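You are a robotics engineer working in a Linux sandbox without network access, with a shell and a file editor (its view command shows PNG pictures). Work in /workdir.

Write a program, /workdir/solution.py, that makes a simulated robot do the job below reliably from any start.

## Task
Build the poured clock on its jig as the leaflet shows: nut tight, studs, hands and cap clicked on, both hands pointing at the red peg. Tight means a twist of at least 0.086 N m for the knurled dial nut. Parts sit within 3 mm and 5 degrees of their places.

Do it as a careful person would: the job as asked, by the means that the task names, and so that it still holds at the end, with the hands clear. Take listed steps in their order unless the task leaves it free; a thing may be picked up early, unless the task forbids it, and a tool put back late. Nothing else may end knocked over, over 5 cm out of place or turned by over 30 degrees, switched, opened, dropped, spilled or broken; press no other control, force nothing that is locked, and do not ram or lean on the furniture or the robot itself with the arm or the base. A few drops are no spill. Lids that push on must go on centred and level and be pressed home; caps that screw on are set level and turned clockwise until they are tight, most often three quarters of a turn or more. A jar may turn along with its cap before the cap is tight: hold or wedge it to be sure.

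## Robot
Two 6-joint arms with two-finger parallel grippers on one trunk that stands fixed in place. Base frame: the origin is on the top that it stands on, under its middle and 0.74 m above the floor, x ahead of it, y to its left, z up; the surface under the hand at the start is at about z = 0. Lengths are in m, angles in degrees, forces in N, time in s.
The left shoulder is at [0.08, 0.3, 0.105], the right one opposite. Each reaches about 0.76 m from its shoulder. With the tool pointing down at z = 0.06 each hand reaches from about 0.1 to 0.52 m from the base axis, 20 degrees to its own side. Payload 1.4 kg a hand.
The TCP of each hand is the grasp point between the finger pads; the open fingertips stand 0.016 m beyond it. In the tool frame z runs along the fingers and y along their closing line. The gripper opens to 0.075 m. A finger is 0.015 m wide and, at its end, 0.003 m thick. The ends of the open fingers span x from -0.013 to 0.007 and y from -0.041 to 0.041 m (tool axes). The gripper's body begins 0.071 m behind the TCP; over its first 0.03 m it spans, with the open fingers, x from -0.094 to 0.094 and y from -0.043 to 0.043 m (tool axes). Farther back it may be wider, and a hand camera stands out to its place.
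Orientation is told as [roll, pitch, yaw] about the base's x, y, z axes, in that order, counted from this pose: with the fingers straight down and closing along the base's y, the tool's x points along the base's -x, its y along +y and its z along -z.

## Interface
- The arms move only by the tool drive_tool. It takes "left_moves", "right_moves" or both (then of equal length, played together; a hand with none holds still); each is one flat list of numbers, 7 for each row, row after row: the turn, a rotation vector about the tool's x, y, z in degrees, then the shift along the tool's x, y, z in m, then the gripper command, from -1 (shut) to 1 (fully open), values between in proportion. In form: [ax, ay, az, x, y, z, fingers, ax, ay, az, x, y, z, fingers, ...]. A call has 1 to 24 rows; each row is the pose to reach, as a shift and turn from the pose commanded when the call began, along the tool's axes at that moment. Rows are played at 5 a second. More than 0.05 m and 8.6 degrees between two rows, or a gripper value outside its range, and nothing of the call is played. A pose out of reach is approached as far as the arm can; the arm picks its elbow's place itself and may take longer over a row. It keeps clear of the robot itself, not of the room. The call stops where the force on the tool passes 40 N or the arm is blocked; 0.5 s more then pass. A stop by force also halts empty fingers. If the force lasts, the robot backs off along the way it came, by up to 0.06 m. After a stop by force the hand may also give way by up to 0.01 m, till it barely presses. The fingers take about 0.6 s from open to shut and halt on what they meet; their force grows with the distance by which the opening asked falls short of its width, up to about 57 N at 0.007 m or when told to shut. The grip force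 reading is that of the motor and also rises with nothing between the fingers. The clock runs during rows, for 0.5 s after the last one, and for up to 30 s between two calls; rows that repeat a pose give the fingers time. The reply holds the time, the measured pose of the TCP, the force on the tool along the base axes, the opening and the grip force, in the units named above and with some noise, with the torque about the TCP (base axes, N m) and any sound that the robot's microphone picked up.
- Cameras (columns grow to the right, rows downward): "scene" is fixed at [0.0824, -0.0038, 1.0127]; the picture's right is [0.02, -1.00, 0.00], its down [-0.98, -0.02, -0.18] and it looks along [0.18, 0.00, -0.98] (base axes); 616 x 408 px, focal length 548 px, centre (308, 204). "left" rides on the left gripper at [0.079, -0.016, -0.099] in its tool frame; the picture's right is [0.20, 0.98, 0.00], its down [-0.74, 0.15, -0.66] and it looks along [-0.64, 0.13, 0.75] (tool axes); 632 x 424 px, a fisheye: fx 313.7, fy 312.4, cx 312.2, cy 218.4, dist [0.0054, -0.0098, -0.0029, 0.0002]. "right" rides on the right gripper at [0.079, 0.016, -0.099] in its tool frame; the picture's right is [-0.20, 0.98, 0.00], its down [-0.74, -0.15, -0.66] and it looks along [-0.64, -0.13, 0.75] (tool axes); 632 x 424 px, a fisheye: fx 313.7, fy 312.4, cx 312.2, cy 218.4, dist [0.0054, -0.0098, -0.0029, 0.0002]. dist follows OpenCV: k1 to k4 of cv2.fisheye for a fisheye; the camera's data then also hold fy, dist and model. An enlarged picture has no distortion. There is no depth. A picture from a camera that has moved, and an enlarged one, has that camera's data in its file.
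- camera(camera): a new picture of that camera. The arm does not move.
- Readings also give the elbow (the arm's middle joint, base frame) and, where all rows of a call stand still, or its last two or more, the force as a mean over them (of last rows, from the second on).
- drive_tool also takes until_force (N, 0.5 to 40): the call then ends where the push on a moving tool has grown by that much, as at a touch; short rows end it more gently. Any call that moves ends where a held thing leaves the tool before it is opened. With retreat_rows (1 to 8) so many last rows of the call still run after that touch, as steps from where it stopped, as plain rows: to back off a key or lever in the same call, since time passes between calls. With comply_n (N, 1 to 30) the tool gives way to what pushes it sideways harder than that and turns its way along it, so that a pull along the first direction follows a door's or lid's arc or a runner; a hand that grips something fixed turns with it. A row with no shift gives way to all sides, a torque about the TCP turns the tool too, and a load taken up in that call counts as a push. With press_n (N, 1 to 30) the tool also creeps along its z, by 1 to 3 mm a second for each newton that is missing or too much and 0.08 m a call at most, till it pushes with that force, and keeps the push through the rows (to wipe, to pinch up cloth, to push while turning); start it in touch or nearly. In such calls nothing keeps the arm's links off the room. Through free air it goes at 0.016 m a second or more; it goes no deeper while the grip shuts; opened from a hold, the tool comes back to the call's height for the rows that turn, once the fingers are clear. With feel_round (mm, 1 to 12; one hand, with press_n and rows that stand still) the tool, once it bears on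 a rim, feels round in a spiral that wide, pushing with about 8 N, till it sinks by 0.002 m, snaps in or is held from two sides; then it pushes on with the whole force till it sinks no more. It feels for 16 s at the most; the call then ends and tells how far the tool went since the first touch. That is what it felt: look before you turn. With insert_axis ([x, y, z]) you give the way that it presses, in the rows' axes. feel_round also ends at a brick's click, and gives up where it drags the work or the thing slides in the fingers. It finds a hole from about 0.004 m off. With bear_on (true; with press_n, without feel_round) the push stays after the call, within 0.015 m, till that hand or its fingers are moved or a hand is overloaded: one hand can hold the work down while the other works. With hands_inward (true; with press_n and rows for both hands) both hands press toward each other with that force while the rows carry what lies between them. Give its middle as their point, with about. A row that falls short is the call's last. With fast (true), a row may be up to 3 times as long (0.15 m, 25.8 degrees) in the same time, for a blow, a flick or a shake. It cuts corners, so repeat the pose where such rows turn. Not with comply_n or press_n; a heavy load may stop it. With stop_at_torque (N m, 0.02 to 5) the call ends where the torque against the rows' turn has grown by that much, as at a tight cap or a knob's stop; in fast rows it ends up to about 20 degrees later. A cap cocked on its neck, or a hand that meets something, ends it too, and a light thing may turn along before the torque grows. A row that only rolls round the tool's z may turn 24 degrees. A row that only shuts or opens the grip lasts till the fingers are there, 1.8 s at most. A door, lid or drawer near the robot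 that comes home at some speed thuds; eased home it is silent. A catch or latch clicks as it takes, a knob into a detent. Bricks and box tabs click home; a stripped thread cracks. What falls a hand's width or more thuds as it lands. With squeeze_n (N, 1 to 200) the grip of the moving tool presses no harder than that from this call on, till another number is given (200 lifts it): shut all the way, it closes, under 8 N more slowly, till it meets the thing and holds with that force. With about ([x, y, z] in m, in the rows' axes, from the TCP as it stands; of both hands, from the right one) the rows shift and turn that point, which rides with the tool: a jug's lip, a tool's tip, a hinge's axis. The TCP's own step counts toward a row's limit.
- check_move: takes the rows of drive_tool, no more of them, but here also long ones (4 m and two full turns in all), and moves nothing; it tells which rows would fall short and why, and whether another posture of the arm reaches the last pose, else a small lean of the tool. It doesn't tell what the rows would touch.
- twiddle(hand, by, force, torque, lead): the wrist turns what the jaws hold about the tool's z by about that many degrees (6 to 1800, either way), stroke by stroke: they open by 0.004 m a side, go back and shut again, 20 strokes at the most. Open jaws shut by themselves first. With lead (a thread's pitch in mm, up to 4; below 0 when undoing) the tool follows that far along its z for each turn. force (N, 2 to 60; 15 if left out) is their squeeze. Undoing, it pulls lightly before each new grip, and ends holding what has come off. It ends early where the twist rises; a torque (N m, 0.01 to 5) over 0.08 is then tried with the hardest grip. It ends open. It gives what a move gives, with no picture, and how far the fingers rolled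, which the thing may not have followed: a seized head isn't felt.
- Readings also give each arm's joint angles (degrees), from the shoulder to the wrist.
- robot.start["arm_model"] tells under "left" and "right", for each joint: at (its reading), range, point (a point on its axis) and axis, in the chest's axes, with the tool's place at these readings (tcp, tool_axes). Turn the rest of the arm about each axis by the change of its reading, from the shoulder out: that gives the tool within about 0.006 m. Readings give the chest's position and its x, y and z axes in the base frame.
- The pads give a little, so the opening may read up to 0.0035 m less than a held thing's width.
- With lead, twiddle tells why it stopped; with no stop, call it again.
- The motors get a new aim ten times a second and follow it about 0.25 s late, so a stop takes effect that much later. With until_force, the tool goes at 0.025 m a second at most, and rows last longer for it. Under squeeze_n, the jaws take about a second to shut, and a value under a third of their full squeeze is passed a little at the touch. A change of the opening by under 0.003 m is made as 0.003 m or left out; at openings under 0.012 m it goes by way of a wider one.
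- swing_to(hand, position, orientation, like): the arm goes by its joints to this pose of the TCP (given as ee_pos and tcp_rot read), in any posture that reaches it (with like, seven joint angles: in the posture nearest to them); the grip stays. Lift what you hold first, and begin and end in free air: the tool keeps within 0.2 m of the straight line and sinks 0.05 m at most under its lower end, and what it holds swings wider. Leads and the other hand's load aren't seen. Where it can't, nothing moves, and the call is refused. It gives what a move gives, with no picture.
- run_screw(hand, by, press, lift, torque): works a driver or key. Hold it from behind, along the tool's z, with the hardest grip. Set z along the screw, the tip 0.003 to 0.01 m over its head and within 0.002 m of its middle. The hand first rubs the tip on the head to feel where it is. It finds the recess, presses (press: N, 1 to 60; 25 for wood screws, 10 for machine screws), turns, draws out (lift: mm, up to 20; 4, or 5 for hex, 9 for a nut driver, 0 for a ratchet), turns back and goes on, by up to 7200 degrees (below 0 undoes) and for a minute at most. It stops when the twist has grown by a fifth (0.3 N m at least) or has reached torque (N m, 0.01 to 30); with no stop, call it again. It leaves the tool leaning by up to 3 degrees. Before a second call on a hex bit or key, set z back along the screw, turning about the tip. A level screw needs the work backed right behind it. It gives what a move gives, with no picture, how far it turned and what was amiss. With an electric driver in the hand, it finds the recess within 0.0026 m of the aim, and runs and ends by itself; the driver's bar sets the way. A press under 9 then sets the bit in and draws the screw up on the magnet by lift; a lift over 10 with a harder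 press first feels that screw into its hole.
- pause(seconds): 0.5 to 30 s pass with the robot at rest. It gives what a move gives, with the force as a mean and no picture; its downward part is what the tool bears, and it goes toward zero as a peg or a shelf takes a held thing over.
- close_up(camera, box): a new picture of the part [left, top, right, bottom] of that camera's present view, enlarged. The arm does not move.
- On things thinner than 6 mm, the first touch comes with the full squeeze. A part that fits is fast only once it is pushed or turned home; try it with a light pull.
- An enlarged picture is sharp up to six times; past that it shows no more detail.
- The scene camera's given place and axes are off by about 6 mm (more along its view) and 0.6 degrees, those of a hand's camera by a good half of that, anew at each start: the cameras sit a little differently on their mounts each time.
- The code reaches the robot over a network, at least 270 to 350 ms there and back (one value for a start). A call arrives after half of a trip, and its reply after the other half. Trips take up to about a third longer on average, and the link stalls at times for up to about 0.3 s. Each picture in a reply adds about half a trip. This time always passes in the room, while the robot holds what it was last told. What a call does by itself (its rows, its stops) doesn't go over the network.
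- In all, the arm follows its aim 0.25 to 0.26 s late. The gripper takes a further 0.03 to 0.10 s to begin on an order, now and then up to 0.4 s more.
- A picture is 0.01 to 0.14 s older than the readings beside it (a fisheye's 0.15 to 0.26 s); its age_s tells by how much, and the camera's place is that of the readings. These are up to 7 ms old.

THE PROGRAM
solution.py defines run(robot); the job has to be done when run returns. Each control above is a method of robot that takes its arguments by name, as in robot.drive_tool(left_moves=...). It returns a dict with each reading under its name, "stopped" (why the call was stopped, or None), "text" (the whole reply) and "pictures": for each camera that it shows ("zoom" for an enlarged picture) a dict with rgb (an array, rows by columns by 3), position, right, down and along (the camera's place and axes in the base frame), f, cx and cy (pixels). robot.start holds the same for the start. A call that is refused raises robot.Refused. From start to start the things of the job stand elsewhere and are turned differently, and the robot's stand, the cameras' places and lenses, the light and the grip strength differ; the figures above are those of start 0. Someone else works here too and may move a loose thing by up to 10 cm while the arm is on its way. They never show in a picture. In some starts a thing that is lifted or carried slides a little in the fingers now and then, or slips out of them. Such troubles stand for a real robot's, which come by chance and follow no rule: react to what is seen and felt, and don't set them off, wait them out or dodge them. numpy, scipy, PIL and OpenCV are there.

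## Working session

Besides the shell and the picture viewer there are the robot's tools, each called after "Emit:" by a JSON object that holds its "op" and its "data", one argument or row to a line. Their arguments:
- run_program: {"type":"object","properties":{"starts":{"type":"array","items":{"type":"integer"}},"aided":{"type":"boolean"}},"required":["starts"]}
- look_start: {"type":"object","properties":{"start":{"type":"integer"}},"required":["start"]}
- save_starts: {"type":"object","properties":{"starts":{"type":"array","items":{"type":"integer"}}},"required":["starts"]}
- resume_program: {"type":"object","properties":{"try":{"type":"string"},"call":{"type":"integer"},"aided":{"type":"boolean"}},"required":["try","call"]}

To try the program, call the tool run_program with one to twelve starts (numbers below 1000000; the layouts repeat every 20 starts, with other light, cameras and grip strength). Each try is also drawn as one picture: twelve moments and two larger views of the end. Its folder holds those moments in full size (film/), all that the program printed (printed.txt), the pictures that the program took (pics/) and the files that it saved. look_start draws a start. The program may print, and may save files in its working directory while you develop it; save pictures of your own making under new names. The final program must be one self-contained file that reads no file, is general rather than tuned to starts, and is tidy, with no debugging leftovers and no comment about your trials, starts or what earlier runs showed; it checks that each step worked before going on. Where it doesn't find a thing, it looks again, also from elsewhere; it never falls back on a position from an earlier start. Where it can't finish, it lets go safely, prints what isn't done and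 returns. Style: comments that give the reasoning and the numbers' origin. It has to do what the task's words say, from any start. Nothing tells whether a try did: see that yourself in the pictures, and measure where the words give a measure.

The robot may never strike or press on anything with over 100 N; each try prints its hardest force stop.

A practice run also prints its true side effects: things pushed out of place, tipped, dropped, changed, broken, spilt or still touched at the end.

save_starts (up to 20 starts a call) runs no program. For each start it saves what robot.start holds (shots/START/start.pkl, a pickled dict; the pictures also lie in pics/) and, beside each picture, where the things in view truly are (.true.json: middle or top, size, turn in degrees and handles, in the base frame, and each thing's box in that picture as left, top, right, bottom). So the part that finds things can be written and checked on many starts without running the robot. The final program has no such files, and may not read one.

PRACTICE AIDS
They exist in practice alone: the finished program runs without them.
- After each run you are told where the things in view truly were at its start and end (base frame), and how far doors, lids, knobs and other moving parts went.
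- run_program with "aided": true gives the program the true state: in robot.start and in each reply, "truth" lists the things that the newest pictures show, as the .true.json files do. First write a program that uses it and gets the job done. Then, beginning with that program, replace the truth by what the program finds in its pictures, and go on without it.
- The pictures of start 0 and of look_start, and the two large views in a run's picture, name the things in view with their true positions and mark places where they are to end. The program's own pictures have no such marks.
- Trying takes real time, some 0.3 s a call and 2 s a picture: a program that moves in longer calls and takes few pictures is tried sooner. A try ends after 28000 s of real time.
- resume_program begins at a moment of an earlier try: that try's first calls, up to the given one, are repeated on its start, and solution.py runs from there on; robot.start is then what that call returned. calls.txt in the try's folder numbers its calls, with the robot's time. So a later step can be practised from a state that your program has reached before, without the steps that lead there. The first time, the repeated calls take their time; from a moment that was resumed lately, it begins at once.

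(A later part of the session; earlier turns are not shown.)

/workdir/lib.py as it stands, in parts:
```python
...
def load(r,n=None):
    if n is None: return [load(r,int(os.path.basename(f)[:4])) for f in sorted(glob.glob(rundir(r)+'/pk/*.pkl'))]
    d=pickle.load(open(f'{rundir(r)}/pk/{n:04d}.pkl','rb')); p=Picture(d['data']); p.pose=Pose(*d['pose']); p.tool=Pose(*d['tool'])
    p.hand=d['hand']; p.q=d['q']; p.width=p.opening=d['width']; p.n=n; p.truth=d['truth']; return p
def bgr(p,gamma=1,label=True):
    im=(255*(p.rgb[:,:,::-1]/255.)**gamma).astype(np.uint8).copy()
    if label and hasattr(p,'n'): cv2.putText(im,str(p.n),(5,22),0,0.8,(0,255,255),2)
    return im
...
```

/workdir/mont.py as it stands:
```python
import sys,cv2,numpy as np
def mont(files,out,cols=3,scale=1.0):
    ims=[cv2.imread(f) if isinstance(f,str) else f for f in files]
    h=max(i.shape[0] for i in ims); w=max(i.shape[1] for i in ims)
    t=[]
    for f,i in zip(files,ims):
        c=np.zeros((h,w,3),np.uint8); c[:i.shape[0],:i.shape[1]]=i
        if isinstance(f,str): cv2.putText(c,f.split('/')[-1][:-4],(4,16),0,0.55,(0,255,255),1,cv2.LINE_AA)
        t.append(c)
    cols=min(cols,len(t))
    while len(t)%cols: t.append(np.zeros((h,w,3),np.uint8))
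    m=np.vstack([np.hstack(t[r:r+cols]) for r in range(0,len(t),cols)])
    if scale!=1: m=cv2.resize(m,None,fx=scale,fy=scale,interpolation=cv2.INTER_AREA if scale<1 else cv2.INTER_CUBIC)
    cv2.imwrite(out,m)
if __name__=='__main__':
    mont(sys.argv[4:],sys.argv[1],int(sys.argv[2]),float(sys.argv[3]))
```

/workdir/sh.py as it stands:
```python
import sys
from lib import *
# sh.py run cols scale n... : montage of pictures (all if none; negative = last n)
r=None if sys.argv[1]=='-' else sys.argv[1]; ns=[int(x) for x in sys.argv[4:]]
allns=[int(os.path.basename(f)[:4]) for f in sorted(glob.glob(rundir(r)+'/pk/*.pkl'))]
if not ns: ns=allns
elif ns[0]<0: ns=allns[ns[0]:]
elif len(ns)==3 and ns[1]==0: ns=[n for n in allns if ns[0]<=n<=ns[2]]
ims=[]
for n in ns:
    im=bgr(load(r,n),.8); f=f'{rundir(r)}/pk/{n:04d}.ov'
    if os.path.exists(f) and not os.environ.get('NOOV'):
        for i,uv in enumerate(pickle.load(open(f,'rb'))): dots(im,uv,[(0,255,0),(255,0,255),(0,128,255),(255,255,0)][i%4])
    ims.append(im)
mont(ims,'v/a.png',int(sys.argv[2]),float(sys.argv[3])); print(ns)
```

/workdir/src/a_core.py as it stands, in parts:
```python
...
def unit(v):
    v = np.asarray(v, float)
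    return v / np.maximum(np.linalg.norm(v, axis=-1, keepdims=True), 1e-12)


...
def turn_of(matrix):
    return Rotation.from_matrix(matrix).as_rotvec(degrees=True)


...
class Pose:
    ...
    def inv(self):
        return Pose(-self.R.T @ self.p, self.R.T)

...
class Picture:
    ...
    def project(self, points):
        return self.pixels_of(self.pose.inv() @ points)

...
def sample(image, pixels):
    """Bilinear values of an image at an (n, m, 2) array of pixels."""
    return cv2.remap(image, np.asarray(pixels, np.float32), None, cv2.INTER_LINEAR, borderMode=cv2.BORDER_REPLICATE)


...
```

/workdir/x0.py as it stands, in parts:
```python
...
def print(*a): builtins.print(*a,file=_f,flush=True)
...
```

View /workdir/v/a.png

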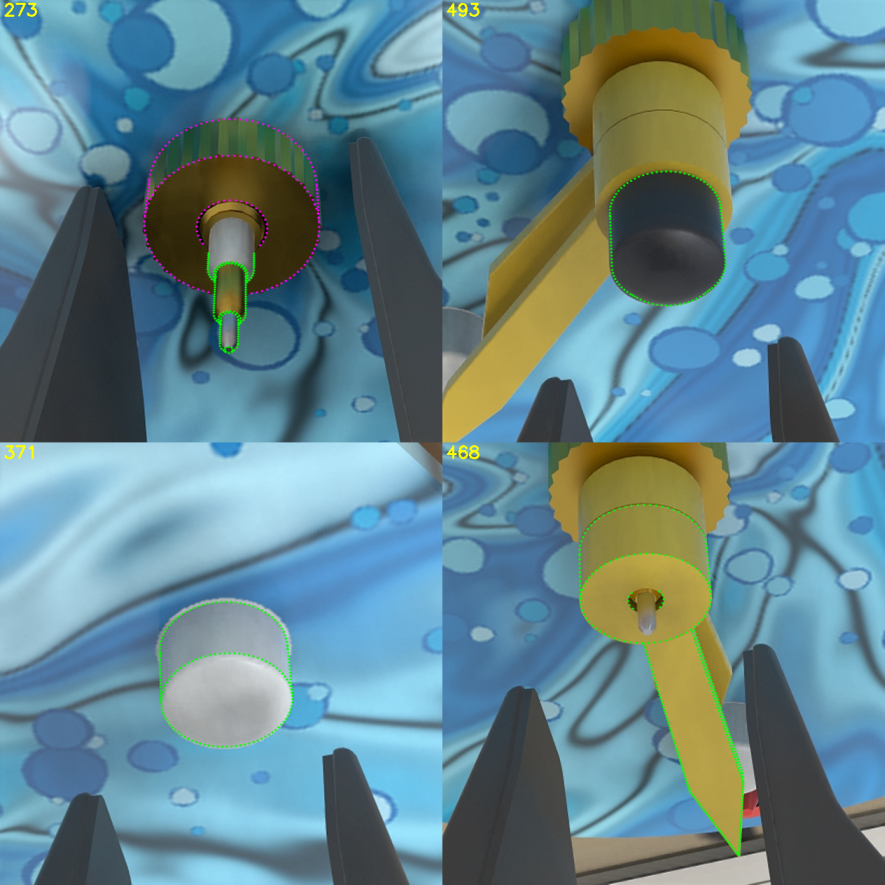

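Emit:
{"op": "run_program", "data": {
  "starts": [0,1,3,2]
}}

```text
start 0: the program ran to its end; ended at 1725 s after 625 calls; force stops 0; side effects: none; picture: runs/027_start0/film.png
truly, at the start (base frame, m): clock jig middle [0.312, -0.003, 0.023], turned -90.0 degrees; clock movement middle [0.385, -0.183, 0.036], turned -146.0 degrees; rubber washer middle [0.308, -0.25, 0.018], turned -89.0 degrees; poured clock face middle [0.302, 0.239, 0.034], turned -92.0 degrees; knurled dial nut middle [0.255, -0.336, 0.013], turned -89.0 degrees; hour stud middle [0.247, -0.156, 0.02], turned -89.0 degrees; hour stud middle [0.247, -0.198, 0.02], turned -89.0 degrees; hour stud middle [0.248, -0.24, 0.02], turned -89.0 degrees; hour stud middle [0.275, -0.307, 0.016], turned -120.0 degrees; short hour hand middle [0.392, -0.248, 0.02], turned -89.0 degrees; long minute hand middle [0.379, -0.303, 0.02], turned -89.0 degrees; centre cap middle [0.346, -0.339, 0.014], turned 39.0 degrees; clock parts board middle [0.328, -0.249, 0.011], turned -89.0 degrees; clock face board middle [0.302, 0.239, 0.016], turned -92.0 degrees; purple t-shirt middle [0.568, 0.397, 0.035], its own corners (two of the hem, then the upper outer ends) [[0.649, 0.392, 0.002], [0.573, 0.374, 0.001], [0.552, 0.495, 0.001], [0.629, 0.324, 0.003]], the middle of its top edge [0.476, 0.45, 0.002], 17% lying open; pair of blue shorts middle [0.583, -0.434, 0.034], its own corners (two of the hem, then the upper outer ends) [[0.629, -0.444, 0.001], [0.62, -0.315, 0.001], [0.516, -0.316, 0.006], [0.49, -0.464, 0.002]], the middle of its top edge [0.563, -0.358, 0.001], 18% lying open
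truly, at the end (base frame, m): clock jig middle [0.312, -0.003, 0.023], turned -90.0 degrees; clock movement middle [0.312, -0.002, 0.045], turned -90.0 degrees; poured clock face middle [0.312, -0.002, 0.04], turned -91.0 degrees; knurled dial nut middle [0.312, -0.002, 0.047], turned 180.0 degrees; hour stud middle [0.252, -0.001, 0.046], turned -59.0 degrees; hour stud middle [0.312, 0.058, 0.046], turned -58.0 degrees; hour stud middle [0.372, -0.003, 0.046], turned -60.0 degrees; hour stud middle [0.311, -0.062, 0.046], turned -129.0 degrees; short hour hand middle [0.331, -0.003, 0.056], turned -91.0 degrees; long minute hand middle [0.342, -0.003, 0.064], turned -91.0 degrees; centre cap middle [0.312, -0.002, 0.073], turned 99.0 degrees; clock face board middle [0.302, 0.239, 0.016], turned -92.0 degrees; clock parts board middle [0.328, -0.249, 0.011], turned -89.0 degrees; purple t-shirt middle [0.568, 0.397, 0.035], its own corners (two of the hem, then the upper outer ends) [[0.649, 0.392, 0.002], [0.573, 0.374, 0.001], [0.552, 0.495, 0.001], [0.629, 0.324, 0.003]], the middle of its top edge [0.476, 0.45, 0.002], 17% lying open; pair of blue shorts middle [0.583, -0.434, 0.034], its own corners (two of the hem, then the upper outer ends) [[0.629, -0.444, 0.001], [0.62, -0.315, 0.001], [0.516, -0.316, 0.006], [0.49, -0.464, 0.002]], the middle of its top edge [0.563, -0.358, 0.001], 18% lying open

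start 1: the program ran to its end; ended at 893 s after 306 calls; force stops 0; side effects: none; picture: runs/027_start1/film.png
truly, at the start (base frame, m): clock jig middle [0.312, -0.053, 0.023], turned -90.0 degrees; clock movement middle [0.323, -0.222, 0.036], turned -113.0 degrees; rubber washer middle [0.307, -0.303, 0.018], turned -90.0 degrees; poured clock face middle [0.328, 0.25, 0.034], turned -108.0 degrees; knurled dial nut middle [0.249, -0.406, 0.013], turned 7.0 degrees; hour stud middle [0.247, -0.208, 0.02], turned -90.0 degrees; hour stud middle [0.247, -0.25, 0.02], turned -90.0 degrees; hour stud middle [0.152, -0.271, 0.007], turned 89.0 degrees; hour stud middle [0.27, -0.341, 0.016], turned 59.0 degrees; short hour hand middle [0.391, -0.303, 0.02], turned -90.0 degrees; long minute hand middle [0.377, -0.358, 0.02], turned -90.0 degrees; centre cap middle [0.27, -0.443, 0.005], turned -121.0 degrees; clock parts board middle [0.327, -0.303, 0.011], turned -90.0 degrees; clock face board middle [0.328, 0.25, 0.016], turned -108.0 degrees; purple t-shirt middle [0.568, 0.347, 0.035], its own corners (two of the hem, then the upper outer ends) [[0.649, 0.342, 0.002], [0.573, 0.324, 0.001], [0.552, 0.445, 0.001], [0.629, 0.274, 0.003]], the middle of its top edge [0.476, 0.4, 0.002], 17% lying open; pair of blue shorts middle [0.583, -0.484, 0.034], its own corners (two of the hem, then the upper outer ends) [[0.629, -0.494, 0.001], [0.62, -0.365, 0.001], [0.516, -0.366, 0.006], [0.49, -0.514, 0.002]], the middle of its top edge [0.563, -0.408, 0.001], 18% lying open
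truly, at the end (base frame, m): clock jig middle [0.312, -0.053, 0.023], turned -90.0 degrees; clock movement middle [0.312, -0.053, 0.045], turned 0.0 degrees; rubber washer middle [0.302, -0.061, 0.045], turned -62.0 degrees; poured clock face middle [0.328, 0.25, 0.034], turned -108.0 degrees; knurled dial nut middle [0.249, -0.406, 0.013], turned 8.0 degrees; hour stud middle [0.247, -0.208, 0.02], turned -90.0 degrees; hour stud middle [0.247, -0.25, 0.02], turned -90.0 degrees; hour stud middle [0.152, -0.271, 0.007], turned 89.0 degrees; hour stud middle [0.27, -0.341, 0.016], turned 59.0 degrees; short hour hand middle [0.391, -0.303, 0.02], turned -90.0 degrees; long minute hand middle [0.377, -0.358, 0.02], turned -90.0 degrees; centre cap middle [0.27, -0.443, 0.005], turned -121.0 degrees; clock face board middle [0.328, 0.25, 0.016], turned -108.0 degrees; clock parts board middle [0.327, -0.303, 0.011], turned -90.0 degrees; clock leaflet middle [0.602, -0.021, 0.133], turned -89.0 degrees; purple t-shirt middle [0.568, 0.347, 0.035], its own corners (two of the hem, then the upper outer ends) [[0.649, 0.342, 0.002], [0.573, 0.324, 0.001], [0.552, 0.445, 0.001], [0.629, 0.274, 0.003]], the middle of its top edge [0.476, 0.4, 0.002], 17% lying open

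start 3: the program ran to its end; ended at 2276 s after 823 calls; force stops 4, the hardest at 42 N; side effects: ck right is still touched; picture: runs/027_start3/film.png
truly, at the start (base frame, m): clock jig middle [0.312, -0.003, 0.023], turned -90.0 degrees; clock movement middle [0.256, -0.409, 0.032], turned 171.0 degrees; rubber washer middle [0.307, -0.253, 0.018], turned -90.0 degrees; poured clock face middle [0.301, 0.237, 0.034], turned -102.0 degrees; knurled dial nut middle [0.252, -0.338, 0.013], turned -90.0 degrees; hour stud middle [0.285, -0.175, 0.016], turned -2.0 degrees; hour stud middle [0.247, -0.2, 0.02], turned -90.0 degrees; hour stud middle [0.247, -0.242, 0.02], turned -90.0 degrees; hour stud middle [0.247, -0.284, 0.02], turned -90.0 degrees; short hour hand middle [0.391, -0.253, 0.02], turned -90.0 degrees; long minute hand middle [0.377, -0.308, 0.02], turned -90.0 degrees; centre cap middle [0.318, -0.417, 0.006], turned 6.0 degrees; clock parts board middle [0.327, -0.253, 0.011], turned -90.0 degrees; clock face board middle [0.301, 0.237, 0.016], turned -102.0 degrees; purple t-shirt middle [0.568, 0.397, 0.035], its own corners (two of the hem, then the upper outer ends) [[0.649, 0.392, 0.002], [0.573, 0.374, 0.001], [0.552, 0.495, 0.001], [0.629, 0.324, 0.003]], the middle of its top edge [0.476, 0.45, 0.002], 17% lying open; pair of blue shorts middle [0.583, -0.434, 0.034], its own corners (two of the hem, then the upper outer ends) [[0.629, -0.444, 0.001], [0.62, -0.315, 0.001], [0.516, -0.316, 0.006], [0.49, -0.464, 0.002]], the middle of its top edge [0.563, -0.358, 0.001], 18% lying open
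truly, at the end (base frame, m): clock jig middle [0.312, -0.003, 0.023], turned -90.0 degrees; poured clock face middle [0.313, -0.002, 0.04], turned -90.0 degrees; knurled dial nut middle [0.313, -0.003, 0.047], turned -38.0 degrees; hour stud middle [0.313, -0.062, 0.046], turned 9.0 degrees; hour stud middle [0.253, -0.002, 0.046], turned -60.0 degrees; hour stud middle [0.313, 0.058, 0.046], turned -32.0 degrees; hour stud middle [0.373, -0.002, 0.046], turned -31.0 degrees; short hour hand middle [0.332, -0.003, 0.056], turned -91.0 degrees; long minute hand middle [0.343, -0.003, 0.064], turned -91.0 degrees; centre cap middle [0.318, -0.417, 0.006], turned 6.0 degrees; clock parts board middle [0.327, -0.253, 0.011], turned -90.0 degrees; clock face board middle [0.301, 0.237, 0.016], turned -102.0 degrees; pair of blue shorts middle [0.583, -0.434, 0.034], its own corners (two of the hem, then the upper outer ends) [[0.629, -0.444, 0.001], [0.62, -0.315, 0.001], [0.516, -0.316, 0.006], [0.49, -0.464, 0.002]], the middle of its top edge [0.563, -0.358, 0.001], 18% lying open; purple t-shirt middle [0.568, 0.397, 0.035], its own corners (two of the hem, then the upper outer ends) [[0.649, 0.392, 0.002], [0.573, 0.374, 0.001], [0.552, 0.495, 0.001], [0.629, 0.324, 0.003]], the middle of its top edge [0.476, 0.45, 0.002], 17% lying open

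start 2: the program ran to its end; ended at 1721 s after 649 calls; force stops 0; side effects: none; picture: runs/027_start2/film.png
truly, at the start (base frame, m): clock jig middle [0.327, -0.029, 0.023], turned 94.0 degrees; clock movement middle [0.357, -0.171, 0.036], turned -90.0 degrees; rubber washer middle [0.307, -0.253, 0.018], turned -90.0 degrees; poured clock face middle [0.316, 0.258, 0.034], turned -109.0 degrees; knurled dial nut middle [0.234, -0.344, 0.013], turned -153.0 degrees; hour stud middle [0.287, -0.175, 0.016], turned 162.0 degrees; hour stud middle [0.247, -0.2, 0.02], turned -90.0 degrees; hour stud middle [0.269, -0.281, 0.016], turned -32.0 degrees; hour stud middle [0.244, -0.314, 0.016], turned 6.0 degrees; short hour hand middle [0.391, -0.253, 0.02], turned -90.0 degrees; long minute hand middle [0.377, -0.308, 0.02], turned -90.0 degrees; centre cap middle [0.329, -0.409, 0.005], turned -14.0 degrees; clock parts board middle [0.327, -0.253, 0.011], turned -90.0 degrees; clock face board middle [0.316, 0.258, 0.016], turned -109.0 degrees; purple t-shirt middle [0.568, 0.397, 0.035], its own corners (two of the hem, then the upper outer ends) [[0.649, 0.392, 0.002], [0.573, 0.374, 0.001], [0.552, 0.495, 0.001], [0.629, 0.324, 0.003]], the middle of its top edge [0.476, 0.45, 0.002], 17% lying open; pair of blue shorts middle [0.583, -0.434, 0.034], its own corners (two of the hem, then the upper outer ends) [[0.629, -0.444, 0.001], [0.62, -0.315, 0.001], [0.516, -0.316, 0.006], [0.49, -0.464, 0.002]], the middle of its top edge [0.563, -0.358, 0.001], 18% lying open
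truly, at the end (base frame, m): clock jig middle [0.327, -0.029, 0.023], turned 94.0 degrees; clock movement middle [0.326, -0.028, 0.045], turned 3.0 degrees; poured clock face middle [0.326, -0.029, 0.04], turned 93.0 degrees; knurled dial nut middle [0.326, -0.028, 0.047], turned -156.0 degrees; hour stud middle [0.386, -0.025, 0.046], turned 177.0 degrees; hour stud middle [0.33, -0.089, 0.046], turned -70.0 degrees; hour stud middle [0.266, -0.032, 0.046], turned 12.0 degrees; hour stud middle [0.323, 0.031, 0.046], turned -162.0 degrees; short hour hand middle [0.307, -0.03, 0.056], turned 95.0 degrees; long minute hand middle [0.296, -0.031, 0.064], turned 95.0 degrees; centre cap middle [0.326, -0.028, 0.073], turned 51.0 degrees; clock face board middle [0.316, 0.258, 0.016], turned -109.0 degrees; clock parts board middle [0.327, -0.253, 0.011], turned -90.0 degrees; purple t-shirt middle [0.568, 0.397, 0.035], its own corners (two of the hem, then the upper outer ends) [[0.649, 0.392, 0.002], [0.573, 0.374, 0.001], [0.552, 0.495, 0.001], [0.629, 0.324, 0.003]], the middle of its top edge [0.476, 0.45, 0.002], 17% lying open; pair of blue shorts middle [0.583, -0.434, 0.034], its own corners (two of the hem, then the upper outer ends) [[0.629, -0.444, 0.001], [0.62, -0.315, 0.001], [0.516, -0.316, 0.006], [0.49, -0.464, 0.002]], the middle of its top edge [0.563, -0.358, 0.001], 18% lying open
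```

```bash
cd /workdir && python3 sm.py -4
```

```text
027_start0 DONE [625]
 [92] movement in : circled [-1.2 0.6 3.5] [ 0.2 -2.8 7. ]
 [92] movement in : LOST the movement does not go down onto its seat
 [97] movement in : set down [ 0.1 -0.3 2.4] [-1.3 -2.1 11.8]
 [245] face on the : line up 0.38 [311.8 -0.8 38. ] [ -1.6 0.4 -39.7] [-0.1 0.1 -0. ]
 [247] face on the : line up 0.39 [310.9 -1.4 38. ] [ -0.3 -0.5 -38.8] [ 0. 0.1 -0.2]
 [277] nut on the s: hold nut 0.40 [0.2 0.5 0.2] [-0.4 0.1 0. ] or 0.43 [ 0.6 0.7 -0.1] [-0.3 -0.3 0. ]
 [291] nut on the s: spot nut 0.54 [312.1 -0.8 47. ] 0.00 [0.4 0.9 0. ]
 [480] stud 4 click: plan stud 5.99 (284,-313,26 y-40 l-36) 26.00 (241,-162,34 y45 l48)
 [488] stud 4 click: spot stud 0.53 [ 274.9 -305.4 16. ] 90.00 [0.4 0.5 0. ]
 [494] stud 4 click: set down [ 0.6 0.4 -0.3] [-1. -0.1 -0.3]
 [501] stud 4 click: spot stud 0.94 [ 247.1 -154.2 17.5] 0.00 [-0.1 0.4 -3.7]
 [512] stud 4 click: hold stud 0.37 [-0.1 -0.2 -0.2] [-0.7 0.5 0. ] or 0.66 [-0.5 -0.6 0.2] [ 0.4 -1.2 -0. ]
027_start1 NOT DONE [306]
 [111] washer on th: spot washer 0.46 [ 307.3 -302. 16. ] 0.00 [1. 0.8 0. ]
 [124] washer on th: circled [0.1 0.2 2.4] [1.2 0.5 6.3]
 [124] washer on th: LOST the washer does not go down onto its seat
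 [128] washer on th: set down [ 0.4 -0.2 0.1] [-0.4 -0.9 2.4]
 [213] washer on th: spot washer 0.53 [188. -69.7 0. ] 0.00 [-1.3 0.3 0. ]
 [215] washer on th: hold washer 0.48 [-0.2 -0.4 -0.2] [-0.2 -0. 0. ] or 0.64 [ 0.6 1.6 -2. ] [ 1.1 0.1 -0. ]
 [217] washer on th: hold washer 0.65 [-0. -0.1 -0. ] [0.3 0.5 0. ] or 0.81 [ 2. 0.9 -2. ] [ 0.5 -0.4 -0. ]
 [222] washer on th: hold washer 0.19 [-0.2 -0.3 -0.1] [ 0.2 -0.4 -0. ] or 0.48 [2.6 2.7 1.3] [ 10.5 -11.4 0.1]
 [224] washer on th: hold washer 0.45 [0.2 0.1 0.1] [-0. -0.3 0. ] or 0.66 [ 2.4 0.4 -1.4] [ 10.4 -11.2 0. ]
 [233] washer on th: spot washer 0.07 [312. -52.8 34. ] 0.00 [-0.3 -1.5 0. ]
 [233] washer on th: LOST the washer is not where it was seen
 [306] washer on th: spot washer 0.35 [323.8 -67.2 18. ] 0.00 [10.5 -0.1 0. ]
 [306] washer on th: FAILED ine 1826, in dev_run
       checkpoint(bench,i); note('=====',words); attempt(bench,step)
                                                 ~~~~~~~^^^^^^^^^^^^
     File "solution.py", line 1766, in attempt
       return step(bench)
     File "solution.py", line 1661, in mount_washer
       lay(bench, *bring(bench, "washer", on_shaft(bench, WASHER_SEAT), as_mark(bench.the("movement")), [42, 21], [13]))
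                   ~~~~~^^^^^^^^^^^^^^^^^^^^^^^^^^^^^^^^^^^^^^^^^^^^^^^^^^^^^^^^^^^^^^^^^^^^^^^^^^^^^^^^^^^^^^^^^^^^^^^
     File "solution.py", line 1584, in bring
       arm, seat = bench.fetch(name, [seat @ Pose(R=turn(UP * yaw)) for yaw in range(0, 360, period)])
                   ~~~~~~~~~~~^^^^^^^^^^^^^^^^^^^^^^^^^^^^^^^^^^^^^^^^^^^^^^^^^^^^^^^^^^^^^^^^^^^^^^^^
     File "solution.py", line 1526, in fetch
       raise Trouble(f"there is no way to grip the {name}")
   <run_path>.Trouble: there is no way to grip the washer
027_start2 DONE [649]
 [323] stud 2 click: hold stud 0.38 [ 0.2 -0. 0.1] [ 0.5 -0.6 -0. ] or 0.51 [ 1.4 -0.4 -0.8] [ 1.4 -1.3 -0. ]
 [325] stud 2 click: hold stud 0.43 [-0.1 0.1 0. ] [ 0.2 -0.4 -0. ] or 0.56 [-0.6 0.6 0.2] [ 1. -1.3 0. ]
 [343] stud 2 click: pressed 20.50 [-0.1 0.3 18.9] [ 1. 0.2 -3.3] 0
 [344] stud 2 click: LOST the stud does not snap home
 [350] stud 2 click: set down [ 1.6 0.6 -0.6] [1.6 0.2 2.8]
 [438] stud 2 click: hold stud 0.16 [-0.1 0. -0. ] [-0.1 0.5 -0. ] or 0.58 [-1. -0.9 0.1] [-2.9 3.8 -0.1]
 [481] stud 3 click: pressed 17.50 [-0.2 -1. 18.9] [ 1.1 0.9 -4.6] 1
 [500] stud 4 click: spot stud 0.50 [ 246.9 -312.8 16. ] 90.00 [0.4 0.5 0. ]
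 [506] stud 4 click: set down [3.2 2.2 2. ] [1. 0.9 0.9]
 [560] hour hand cl: hold hour hand 0.20 [ 0.2 0.2 -0. ] [ 0.3 0.9 -0.3] or 0.73 [ 2.1 0.3 -0. ] [-0.8 -0.8 0. ]
 [598] minute hand : hold minute hand 0.15 [ 0. -0.2 -0.1] [ 0.2 0.2 -0. ] or 0.84 [2. 0.1 0. ] [ 0.1 -0.1 -0. ]
 [604] minute hand : circled [-0.9 0. 5.8] [ 1.8 1.3 13. ]
 [638] cap clicked : hold cap 0.19 [ 0.1 -0.2 -0. ] [0.1 0. 0. ] or 0.72 [ 1. -1.1 -1.1] [-3.5 3.1 -0. ]
027_start3 NOT DONE [823]
 [75] movement in : spot movement 0.14 [ 263.6 -410.9 0. ] 0.00 [ 7.3 -4.6 0. ]
 [216] face on the : spot face 0.52 [306.6 235.7 31. ] 0.00 [ 3.3 -1. 0. ]
 [255] nut on the s: hold nut 0.08 [-0.4 -0. -0.1] [-0.1 -0.3 0. ] or 0.51 [-0.8 -1.1 0. ] [-0.1 0.3 -0. ]
 [371] stud 1 click: hold stud 0.50 [-0.2 -0.5 -0.2] [ 0.2 0.2 -0. ] or 0.65 [-0.7 -0.8 0.2] [ 0.2 -0.8 -0. ]
 [405] stud 2 click: hold stud 0.50 [-0.2 -0.4 -0.2] [ 0. 0.2 -0. ] or 0.64 [-0.3 -0.9 0. ] [0. 0.3 0.1]
 [469] stud 4 click: hold stud 0.08 [ 0.4 -0.3 0.1] [ 0.3 -0.3 0. ] or 0.57 [ 1.9 0.9 -1.1] [-0.8 1.3 0. ]
 [471] stud 4 click: hold stud 0.39 [-0.1 -0.2 -0. ] [ 0.6 -0.2 -0. ] or 0.50 [-0.8 -0.9 0.5] [ 3.8 -3.9 0. ]
 [545] minute hand : circled [-0.9 0.2 5.9] [-2.8 -3.9 8.9]
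 [553] minute hand : circled [-0.8 -0.8 6. ] [-3.4 -4. 11.6]
 [572] cap clicked : spot cap 0.88 [ 319.2 -422.1 6.1] 90.00 [ 0.4 -2.9 6.1]
 [574] cap clicked : plan cap 4.32 (319,-410,17 y90 l-36) 24.20 (301,-337,25 y-15 l48)
 [580] cap clicked : miss [-1.8 -0.1 16.2]
 [580] cap clicked : LOST the fingers do not get down to the cap
 [653] cap clicked : spot cap 0.88 [ 319.2 -422. 6.1] 90.00 [ 0.5 -2.2 6.1]
 [655] cap clicked : plan cap 4.32 (319,-410,17 y90 l-36) 24.20 (301,-337,25 y-15 l48)
 [661] cap clicked : miss [-1.7 -0.5 17.7]
 [661] cap clicked : LOST the fingers do not get down to the cap
 [734] cap clicked : spot cap 0.90 [ 319.6 -421.7 6.1] 90.00 [ 0.7 -1.9 6.1]
 [736] cap clicked : plan cap 4.32 (320,-409,17 y90 l-36) 24.20 (301,-337,25 y-15 l48)
 [742] cap clicked : miss [-1.6 -0.7 16.2]
 [742] cap clicked : LOST the fingers do not get down to the cap
 [815] cap clicked : spot cap 0.89 [ 319. -422.5 6.1] 90.00 [ 0.2 -2.5 6.1]
 [817] cap clicked : plan cap 4.32 (319,-410,17 y90 l-36) 24.20 (301,-337,25 y-15 l48)
 [823] cap clicked : miss [-0.1 -1.7 19.6]
 [823] cap clicked : FAILED ~~~~~~~^^^^^^^^^^^^
     File "solution.py", line 1771, in attempt
       return step(bench)
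     File "solution.py", line 1751, in mount_cap
       press(bench, *bring(bench, "cap", on_shaft(bench, CAP_SEAT), shaft_mark(bench), [7.5]), snaps)
                     ~~~~~^^^^^^^^^^^^^^^^^^^^^^^^^^^^^^^^^^^^^^^^^^^^^^^^^^^^^^^^^^^^^^^^^^^
     File "solution.py", line 1584, in bring
       arm, seat = bench.fetch(name, [seat @ Pose(R=turn(UP * yaw)) for yaw in range(0, 360, period)])
                   ~~~~~~~~~~~^^^^^^^^^^^^^^^^^^^^^^^^^^^^^^^^^^^^^^^^^^^^^^^^^^^^^^^^^^^^^^^^^^^^^^^^
     File "solution.py", line 1527, in fetch
       self.take(arm, thing, *plan[:2], square)
       ~~~~~~~~~^^^^^^^^^^^^^^^^^^^^^^^^^^^^^^^
     File "solution.py", line 1417, in take
       raise Lost(f"the fingers do not get down to the {kind.name}")
   <run_path>.Lost: the fingers do not get down to the cap
```

```bash
cd /workdir && sed -n '/===== movement/,/LOST/p' runs/027_start0/dbg.txt | cut -c1-150; sed -n '/===== washer/,/LOST/p' runs/027_start1/dbg.txt | cut -c1-150; grep -E "^\[2[12][0-9]\]" runs/027_start1/dbg.txt | grep -v seen| cut -c1-150;  python3 sh.py 027_start1 4 0.5 111 113 116 119 121 213 215 217 220 222 224 233
```

```text
[72] ===== movement in the nest
[75] spot movement 0.82 [ 385.9 -181.8    9. ] 0.00 [0.6 1.1 0. ]
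[77] plan movement 0.61 (384,-183,30 y34 l16) 68.00 (312,-5,39 y90 l16)
[79] spot movement 0.76 [ 385.8 -182.3    9. ] 0.00 [-0.1 -0.5  0. ]
[81] miss [ 0.4  0.6 -0.4]
[82] width 55.40
[83] spot movement 0.69 [ 385.6 -182.6    9. ] 0.00 [-0.1 -0.3  0. ]
[85] hold movement 0.78 [0.5 1.  0.3] [0.3 0.6 0.5] or 0.78 [0.4 0.9 0.4] [0.3 0.7 0.6]
[88] hold movement 0.67 [ 0.4 -0.4 -0.7] [-0.3  0.3  0.5] or 0.68 [ 0.6 -0.1 -1. ] [-0.1  0.1  0.2]
[88] line up 0.66 [312.1  -2.8  18. ] [ -0.6   0.5 -14.4] [ 0.1 -0.2 -0.7]
[90] sink 4.00 [-0.8  0.2  1.1] [-0.3 -1.5  2.6]
[91] sink -0.50 [-1.2  0.6  3.9] [ 0.7 -0.5  8.6]
[92]   circled [-1.2  0.6  3.5] [ 0.2 -2.8  7. ]
[92] LOST the movement does not go down onto its seat
[98] ===== washer on the shaft
[102] spot washer 0.99 [ 306.2 -302.4   16. ] 0.00 [0.6 0.4 0. ]
[104] plan washer 0.02 (304,-302,33 y0 l16) 40.00 (309,-53,51 y44 l16)
[107] spot washer 0.97 [ 306.3 -302.7   16. ] 0.00 [ 0.1 -0.3 -0. ]
[109] miss [-0.4 -0.2 -0.9]
[110] width 27.50
[111] spot washer 0.46 [ 307.3 -302.    16. ] 0.00 [1.  0.8 0. ]
[113] hold washer 0.89 [-0.7 -0.   0.6] [ 3.9 -0.3  0. ] or 0.89 [-0.7 -0.   0.6] [ 3.9 -0.3  0. ]
[116] hold washer 0.82 [-1.   1.3 -0. ] [-0.2  0.1 -0. ] or 0.83 [-0.2  1.7 -1. ] [-0.7  0.1  0. ]
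[116] line up 0.88 [311.3 -51.3  34. ] [  1.7  -1.5 -43.8] [ 0.2 -0.1 -0.2]
[118] hold washer 0.86 [ 0.4 -0.2  0.1] [0.1 0.2 0. ] or 0.88 [ 1.3  0.3 -0.7] [ 0.4 -0.3  0. ]
[118] line up 0.87 [311.7 -51.4  34. ] [ -0.    1.  -41.5] [-0.  -0.3  0.2]
[120] sink 21.00 [ 0.7 -0.2  1.6] [-2.4 -1.8 -0.8]
[121] hold washer 0.78 [-0.3 -0.3  0. ] [ 0.1 -0.1  0. ] or 0.79 [ 0.4  0.1 -0.6] [ 0.4 -0.5  0. ]
[121] line up 0.78 [312.1 -52.2  34. ] [  0.1  -0.2 -22.6] [-0.2  0.2  0.2]
[122] sink 13.00 [0.8 0.5 0.9] [-1.9 -1.2 -1.3]
[123] sink -0.50 [ 0.3 -0.1  2.5] [-0.6 -0.5  5.9]
[124]   circled [0.1 0.2 2.4] [1.2 0.5 6.3]
[124] LOST the washer does not go down onto its seat
[211] miss [ 0.  -0.7  0.3]
[212] width 25.70
[213] spot washer 0.53 [188.  -69.7   0. ] 0.00 [-1.3  0.3  0. ]
[215] hold washer 0.48 [-0.2 -0.4 -0.2] [-0.2 -0.   0. ] or 0.64 [ 0.6  1.6 -2. ] [ 1.1  0.1 -0. ]
[217] hold washer 0.65 [-0.  -0.1 -0. ] [0.3 0.5 0. ] or 0.81 [ 2.   0.9 -2. ] [ 0.5 -0.4 -0. ]
[217] line up 0.89 [312.6 -52.   34. ] [  0.3  -1.9 -42.7] [-0.5  0.4 -0.1]
[219] hold washer 0.84 [0.3 0.4 0.1] [ 0.1 -0.4 -0. ] or 0.85 [ 1.4  1.1 -1. ] [ 0.6 -1.1  0.1]
[219] line up 0.88 [312.8 -52.   34. ] [ -0.1   0.5 -42.2] [-0.1  0.5  0.1]
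[221] sink 21.00 [-1.9 -0.1  0.6] [1.  1.4 1. ]
[222] hold washer 0.19 [-0.2 -0.3 -0.1] [ 0.2 -0.4 -0. ] or 0.48 [2.6 2.7 1.3] [ 10.5 -11.4   0.1]
[222] line up 0.70 [312.7 -51.4  34. ] [  3.4   2.  -21. ] [-10.6  11.3  -0.1]
[224] hold washer 0.45 [0.2 0.1 0.1] [-0.  -0.3  0. ] or 0.66 [ 2.4  0.4 -1.4] [ 10.4 -11.2   0. ]
[224] line up 0.69 [313.1 -51.8  34. ] [  3.9   5.4 -19.4] [-10.3  11.    0.1]
[226] hold washer 0.65 [ 0.1  0.2 -0. ] [-0.1 -0.4  0. ] or 0.68 [ 0.8  0.6 -1.6] [ 3.4 -3.7  0. ]
[226] line up 0.71 [312.3 -51.3  34. ] [  1.8   3.4 -21.4] [-2.4  3.3  0. ]
[228] sink 13.00 [-4.4 -5.5 -1.7] [0.8 1.6 2.1]
[229] sink -0.50 [-5.1 -5.   0.8] [ 0.9 -0.4  0.4]Traceback (most recent call last):
  File "/workdir/sh.py", line 5, in <module>
    allns=[int(os.path.basename(f)[:4]) for f in sorted(glob.glob(rundir(r)+'/pk/*.pkl'))]
                                                                  ~~~~~~^^^
  File "/workdir/lib.py", line 7, in rundir
    return sorted(glob.glob('/workdir/runs/*' if r is None else f'/workdir/runs/{int(r):03d}_*'))[-1]
                                                                                 ~~~^^^
ValueError: invalid literal for int() with base 10: '027_start1'
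```

View /workdir/v/a.png

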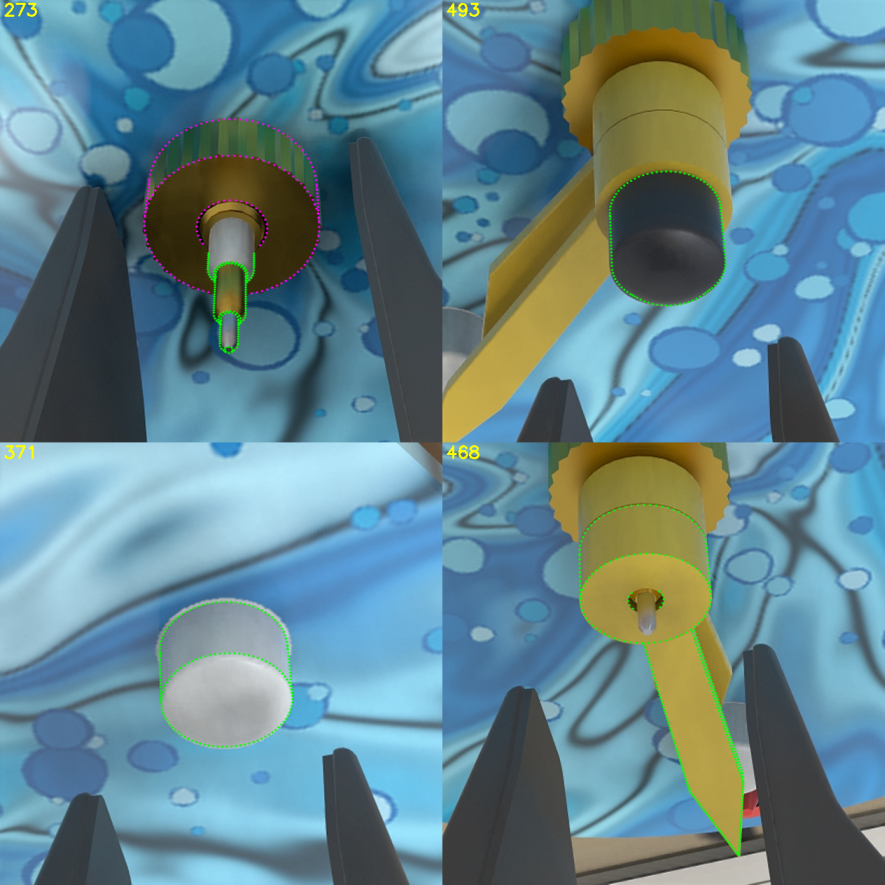

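```bash
cd /workdir && sed -i "s|f'/workdir/runs/{int(r):03d}_\*'|f'/workdir/runs/{r}' if '_' in str(r) else f'/workdir/runs/{int(r):03d}_*'|" lib.py && python3 sh.py 027_start1 4 0.45 111 113 116 121 213 215 217 219 222 224 226 233
```

```text
[111, 113, 116, 121, 213, 215, 217, 219, 222, 224, 226, 233]
```

View /workdir/v/a.png

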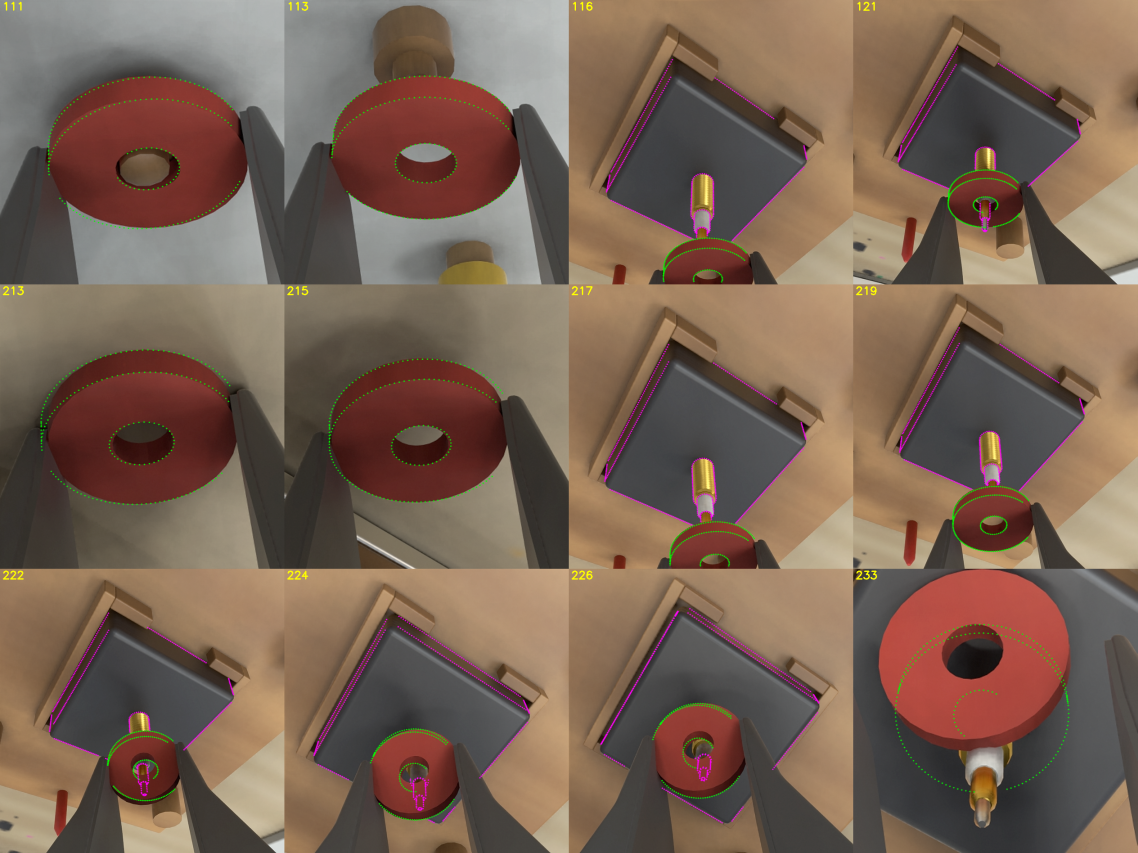

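```bash
cd /workdir && grep -E "^\[(31[5-9]|32[0-9]|33[0-9]|34[0-9]|43[0-9]|55[0-9]|56[0-5]|59[0-9]|60[0-9]|63[0-9])\]" runs/027_start2/dbg.txt | grep -vE "seen|CHECK" | tr -s ' ' | cut -c1-130;  python3 sh.py 027_start2 4 0.45 318 320 323 325 435 438 557 560 595 598 635 638
```

```text
[317] spot stud 0.91 [ 247.9 -198.7 17.5] 0.00 [-0.3 -0. -0. ]
[319] miss [-0.7 -0.2 -0.6]
[320] width 12.50
[321] spot stud 0.61 [ 250.1 -198.7 17.5] 0.00 [ 2.3 -0. 0. ]
[323] hold stud 0.38 [ 0.2 -0. 0.1] [ 0.5 -0.6 -0. ] or 0.51 [ 1.4 -0.4 -0.8] [ 1.4 -1.3 -0. ]
[325] hold stud 0.43 [-0.1 0.1 0. ] [ 0.2 -0.4 -0. ] or 0.56 [-0.6 0.6 0.2] [ 1. -1.3 0. ]
[325] line up 0.87 [332.7 -87.8 43. ] [ 2. -0. -10.1] [-1.1 1.3 0.1]
[327] hold stud 0.48 [-0. 0.1 0.1] [ 0.5 -0.2 0. ] or 0.49 [0. 0.1 0.1] [ 0.4 -0.3 0. ]
[327] line up 0.85 [333. -87.7 43. ] [ 0.2 -0.4 -7.3] [-0.7 0.5 0.1]
[329] sink 1.00 [-0.2 -0.9 1.2] [1.3 1.8 6. ]
[343] pressed 20.50 [-0.1 0.3 18.9] [ 1. 0.2 -3.3] 0
[344] LOST the stud does not snap home
[430] spot stud 0.90 [ 248.6 -198.8 17.5] 0.00 [-0.3 -0.2 0. ]
[432] miss [ 0.2 0.1 -0.2]
[433] width 12.50
[434] spot stud 0.63 [ 248.8 -199.4 17.5] 0.00 [ 0.2 -0.6 0. ]
[436] hold stud 0.62 [0.3 0.2 0.1] [0.6 0.7 0. ] or 0.63 [ 0.5 0.3 -0. ] [0.8 0.8 0. ]
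[438] hold stud 0.16 [-0.1 0. -0. ] [-0.1 0.5 -0. ] or 0.58 [-1. -0.9 0.1] [-2.9 3.8 -0.1]
[438] line up 0.89 [332.5 -87.3 43. ] [ 0.7 0.3 -10.6] [ 3. -3.7 0.1]
[551] spot hour hand 0.88 [ 374.8 -253.3 16. ] 0.00 [ 0.7 -1.6 0. ]
[553] miss [0. 0. 0.1]
[554] width 13.80
[555] spot hour hand 0.77 [ 375.1 -253. 16. ] 0.00 [0.4 0.3 0. ]
[557] hold hour hand 0.78 [ 0.1 0.1 -0. ] [-0.1 -0.1 0.1] or 0.81 [-0.1 0.4 0.2] [-0.1 -0. 0.2]
[560] hold hour hand 0.20 [ 0.2 0.2 -0. ] [ 0.3 0.9 -0.3] or 0.73 [ 2.1 0.3 -0. ] [-0.8 -0.8 0. ]
[560] line up 0.70 [327.5 -27.4 52. ] [ -1.2 -1. -25.3] [ 1. 0.9 -0.1]
[562] hold hour hand 0.82 [ 0.1 -0.2 0.2] [ 1. 0.7 -0.1] or 0.82 [-0. -0.1 0.1] [ 1.1 0.8 -0.1]
[562] line up 0.72 [327.4 -27. 52. ] [ -0.3 0.5 -23.9] [-0.9 -0.7 0.1]
[564] sink 10.50 [-0.9 -0. 0.2] [0.9 0.2 1.2]
[565] hold hour hand 0.76 [ 0.2 -0. 0.1] [-0.2 0. -0. ] or 0.76 [ 0.2 -0. 0.1] [-0.2 -0. -0.1]
[565] line up 0.65 [327.1 -26.6 52. ] [ 0.4 0.4 -10.8] [ 0.1 -0.1 -0.1]
[590] miss [ 0.1 -0.6 0. ]
[591] width 13.80
[592] spot minute hand 0.85 [ 349.1 -308.3 16. ] 0.00 [-0.2 -0.7 0. ]
[594] hold minute hand 0.84 [-0.2 -0.1 0. ] [ 0.2 0. -0. ] or 0.84 [-0.2 -0. 0. ] [ 0.2 0. -0. ]
[598] hold minute hand 0.15 [ 0. -0.2 -0.1] [ 0.2 0.2 -0. ] or 0.84 [2. 0.1 0. ] [ 0.1 -0.1 -0. ]
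[598] line up 0.66 [327.2 -27.3 59.7] [ -1.1 -0.3 -17.5] [-0.1 -0. -0.1]
[600] sink 9.50 [-0.3 -0.1 0.2] [ 0.3 -0.5 0. ]
[601] hold minute hand 0.78 [0.1 0.3 0.1] [-0.1 -0. -0.2] or 0.79 [-0.8 1.2 -0.9] [-0. 0.4 0.2]
[601] line up 0.71 [326.8 -26.6 59.7] [-0.2 0.5 -9.8] [0.1 0. 0.1]
[603] sink 1.00 [-0.9 -0.1 5.9] [ 1.3 0.6 11. ]
[604] circled [-0.9 0. 5.8] [ 1.8 1.3 13. ]
[606] hold minute hand 0.84 [-0. -0.2 -0.1] [-0.1 -0.2 -0. ] or 0.84 [-1.6 1.5 -1.9] [0.4 0.5 0.6]
[606] line up 0.69 [326.9 -27.3 59.7] [ 0.4 -0.8 -15.9] [-0. 0.2 0.1]
[608] sink 9.50 [-0.3 -0.3 -0. ] [1.1 1.2 0.5]
[609] hold minute hand 0.82 [-0.2 -0.1 0.1] [-0.1 -0. 0.1] or 0.82 [-1.1 0.8 -0.9] [-0.1 0.4 0.5]
[609] line up 0.70 [326.9 -26.8 59.7] [ 0.5 0.7 -9.6] [ 0.3 -0.2 0. ]
[631] miss [-1.1 0.6 -0.1]
[632] width 11.20
[633] spot cap 0.89 [ 332.2 -408.8 0. ] 0.00 [ 0.7 -0.5 0. ]
[635] hold cap 0.96 [ 0.1 0.2 -0. ] [-0. 0.3 0. ] or 0.97 [-0.4 0.3 0.1] [1. 3.9 0. ]
[638] hold cap 0.19 [ 0.1 -0.2 -0. ] [0.1 0. 0. ] or 0.72 [ 1. -1.1 -1.1] [-3.5 3.1 -0. ]
[638] line up 0.58 [328.1 -26.6 67.5] [-0.8 -0.5 -9.5] [ 3.6 -2.9 0. ]Traceback (most recent call last):
  File "/workdir/sh.py", line 11, in <module>
    im=bgr(load(r,n),.8); f=f'{rundir(r)}/pk/{n:04d}.ov'
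           ~~~~^^^^^
  File "/workdir/lib.py", line 10, in load
    d=pickle.load(open(f'{rundir(r)}/pk/{n:04d}.pkl','rb')); p=Picture(d['data']); p.pose=Pose(*d['pose']); p.tool=Pose(*d['tool'])
                  ~~~~^^^^^^^^^^^^^^^^^^^^^^^^^^^^^^^^^^^^
FileNotFoundError: [Errno 2] No such file or directory: '/workdir/runs/027_start2/pk/0318.pkl'
```

View /workdir/v/a.png

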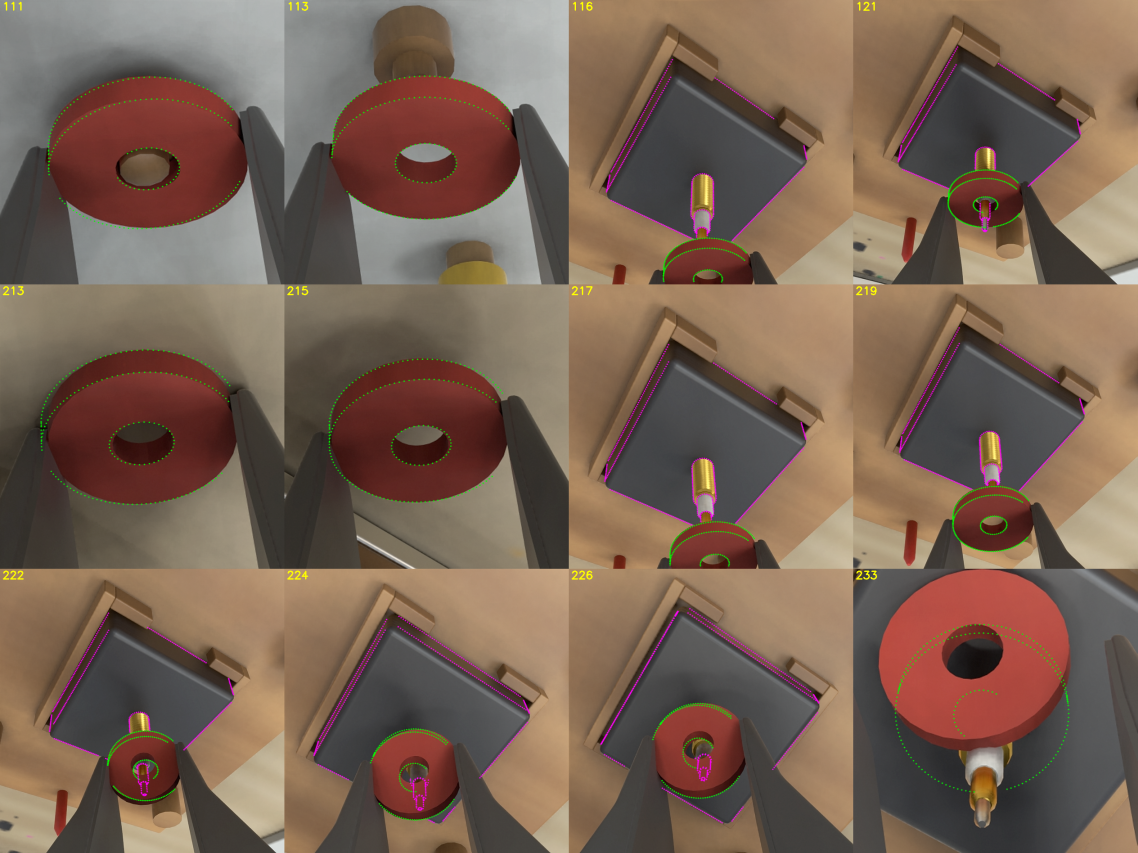

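```bash
cd /workdir && sed -i 's/^ims=\[\]/ns=[n for n in ns if n in allns]; ims=[]/' sh.py && cat > t18.py <<'E'
from lib import *
import lib
np.set_printoptions(precision=2,suppress=True)
r='027_start2'
ims=[]
for n in (557,560,562,594,598,601,635,638):
    p=load(r,n); c=p.tool.inv()@p.pose
    print(n,c.p*1000,turn_of(c.R),p.opening*1000)
    # resample into a fixed virtual camera looking at the TCP
    ax=unit(np.array([0,0,.008])-c.p); rx=unit(np.cross(np.cross(ax,[0,1,0]),ax)); ry=np.cross(ax,rx)
    g=np.stack(np.meshgrid(np.linspace(-.17,.17,400),np.linspace(-.17,.17,400)),-1)
    pts=p.tool@(c.p+.1*(ax+g[...,:1]*rx+g[...,1:]*ry))
    im=sample(bgr(p,.8),p.project(pts)).copy()
    for k in range(0,400,50): im[:,k]=im[:,k]//2+100; im[k]=im[k]//2+100
    cv2.putText(im,str(n),(5,20),0,.7,(0,255,255),2); ims.append(im)
mont(ims,'v/a.png',4,.75)
E
python3 t18.py
```

```text
557 [  82.21   18.72 -100.59] [-29.38 -36.01  96.75] 13.799999999999999
560 [  83.82   16.94 -101.18] [-29.57 -36.08  96.75] 13.799999999999999
562 [  83.89   17.04 -100.91] [-29.58 -36.1   96.73] 13.799999999999999
594 [  82.23   18.51 -100.65] [-29.43 -36.    96.81] 13.799999999999999
598 [  83.78   17.23 -101.  ] [-29.54 -36.09  96.83] 13.799999999999999
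601 [  83.68   16.85 -101.16] [-29.51 -36.04  96.79] 13.799999999999999
635 [  81.86   17.97 -100.83] [-29.43 -35.92  96.79] 11.2
638 [  82.55   16.58 -100.46] [-29.52 -35.97  96.85] 11.2
```

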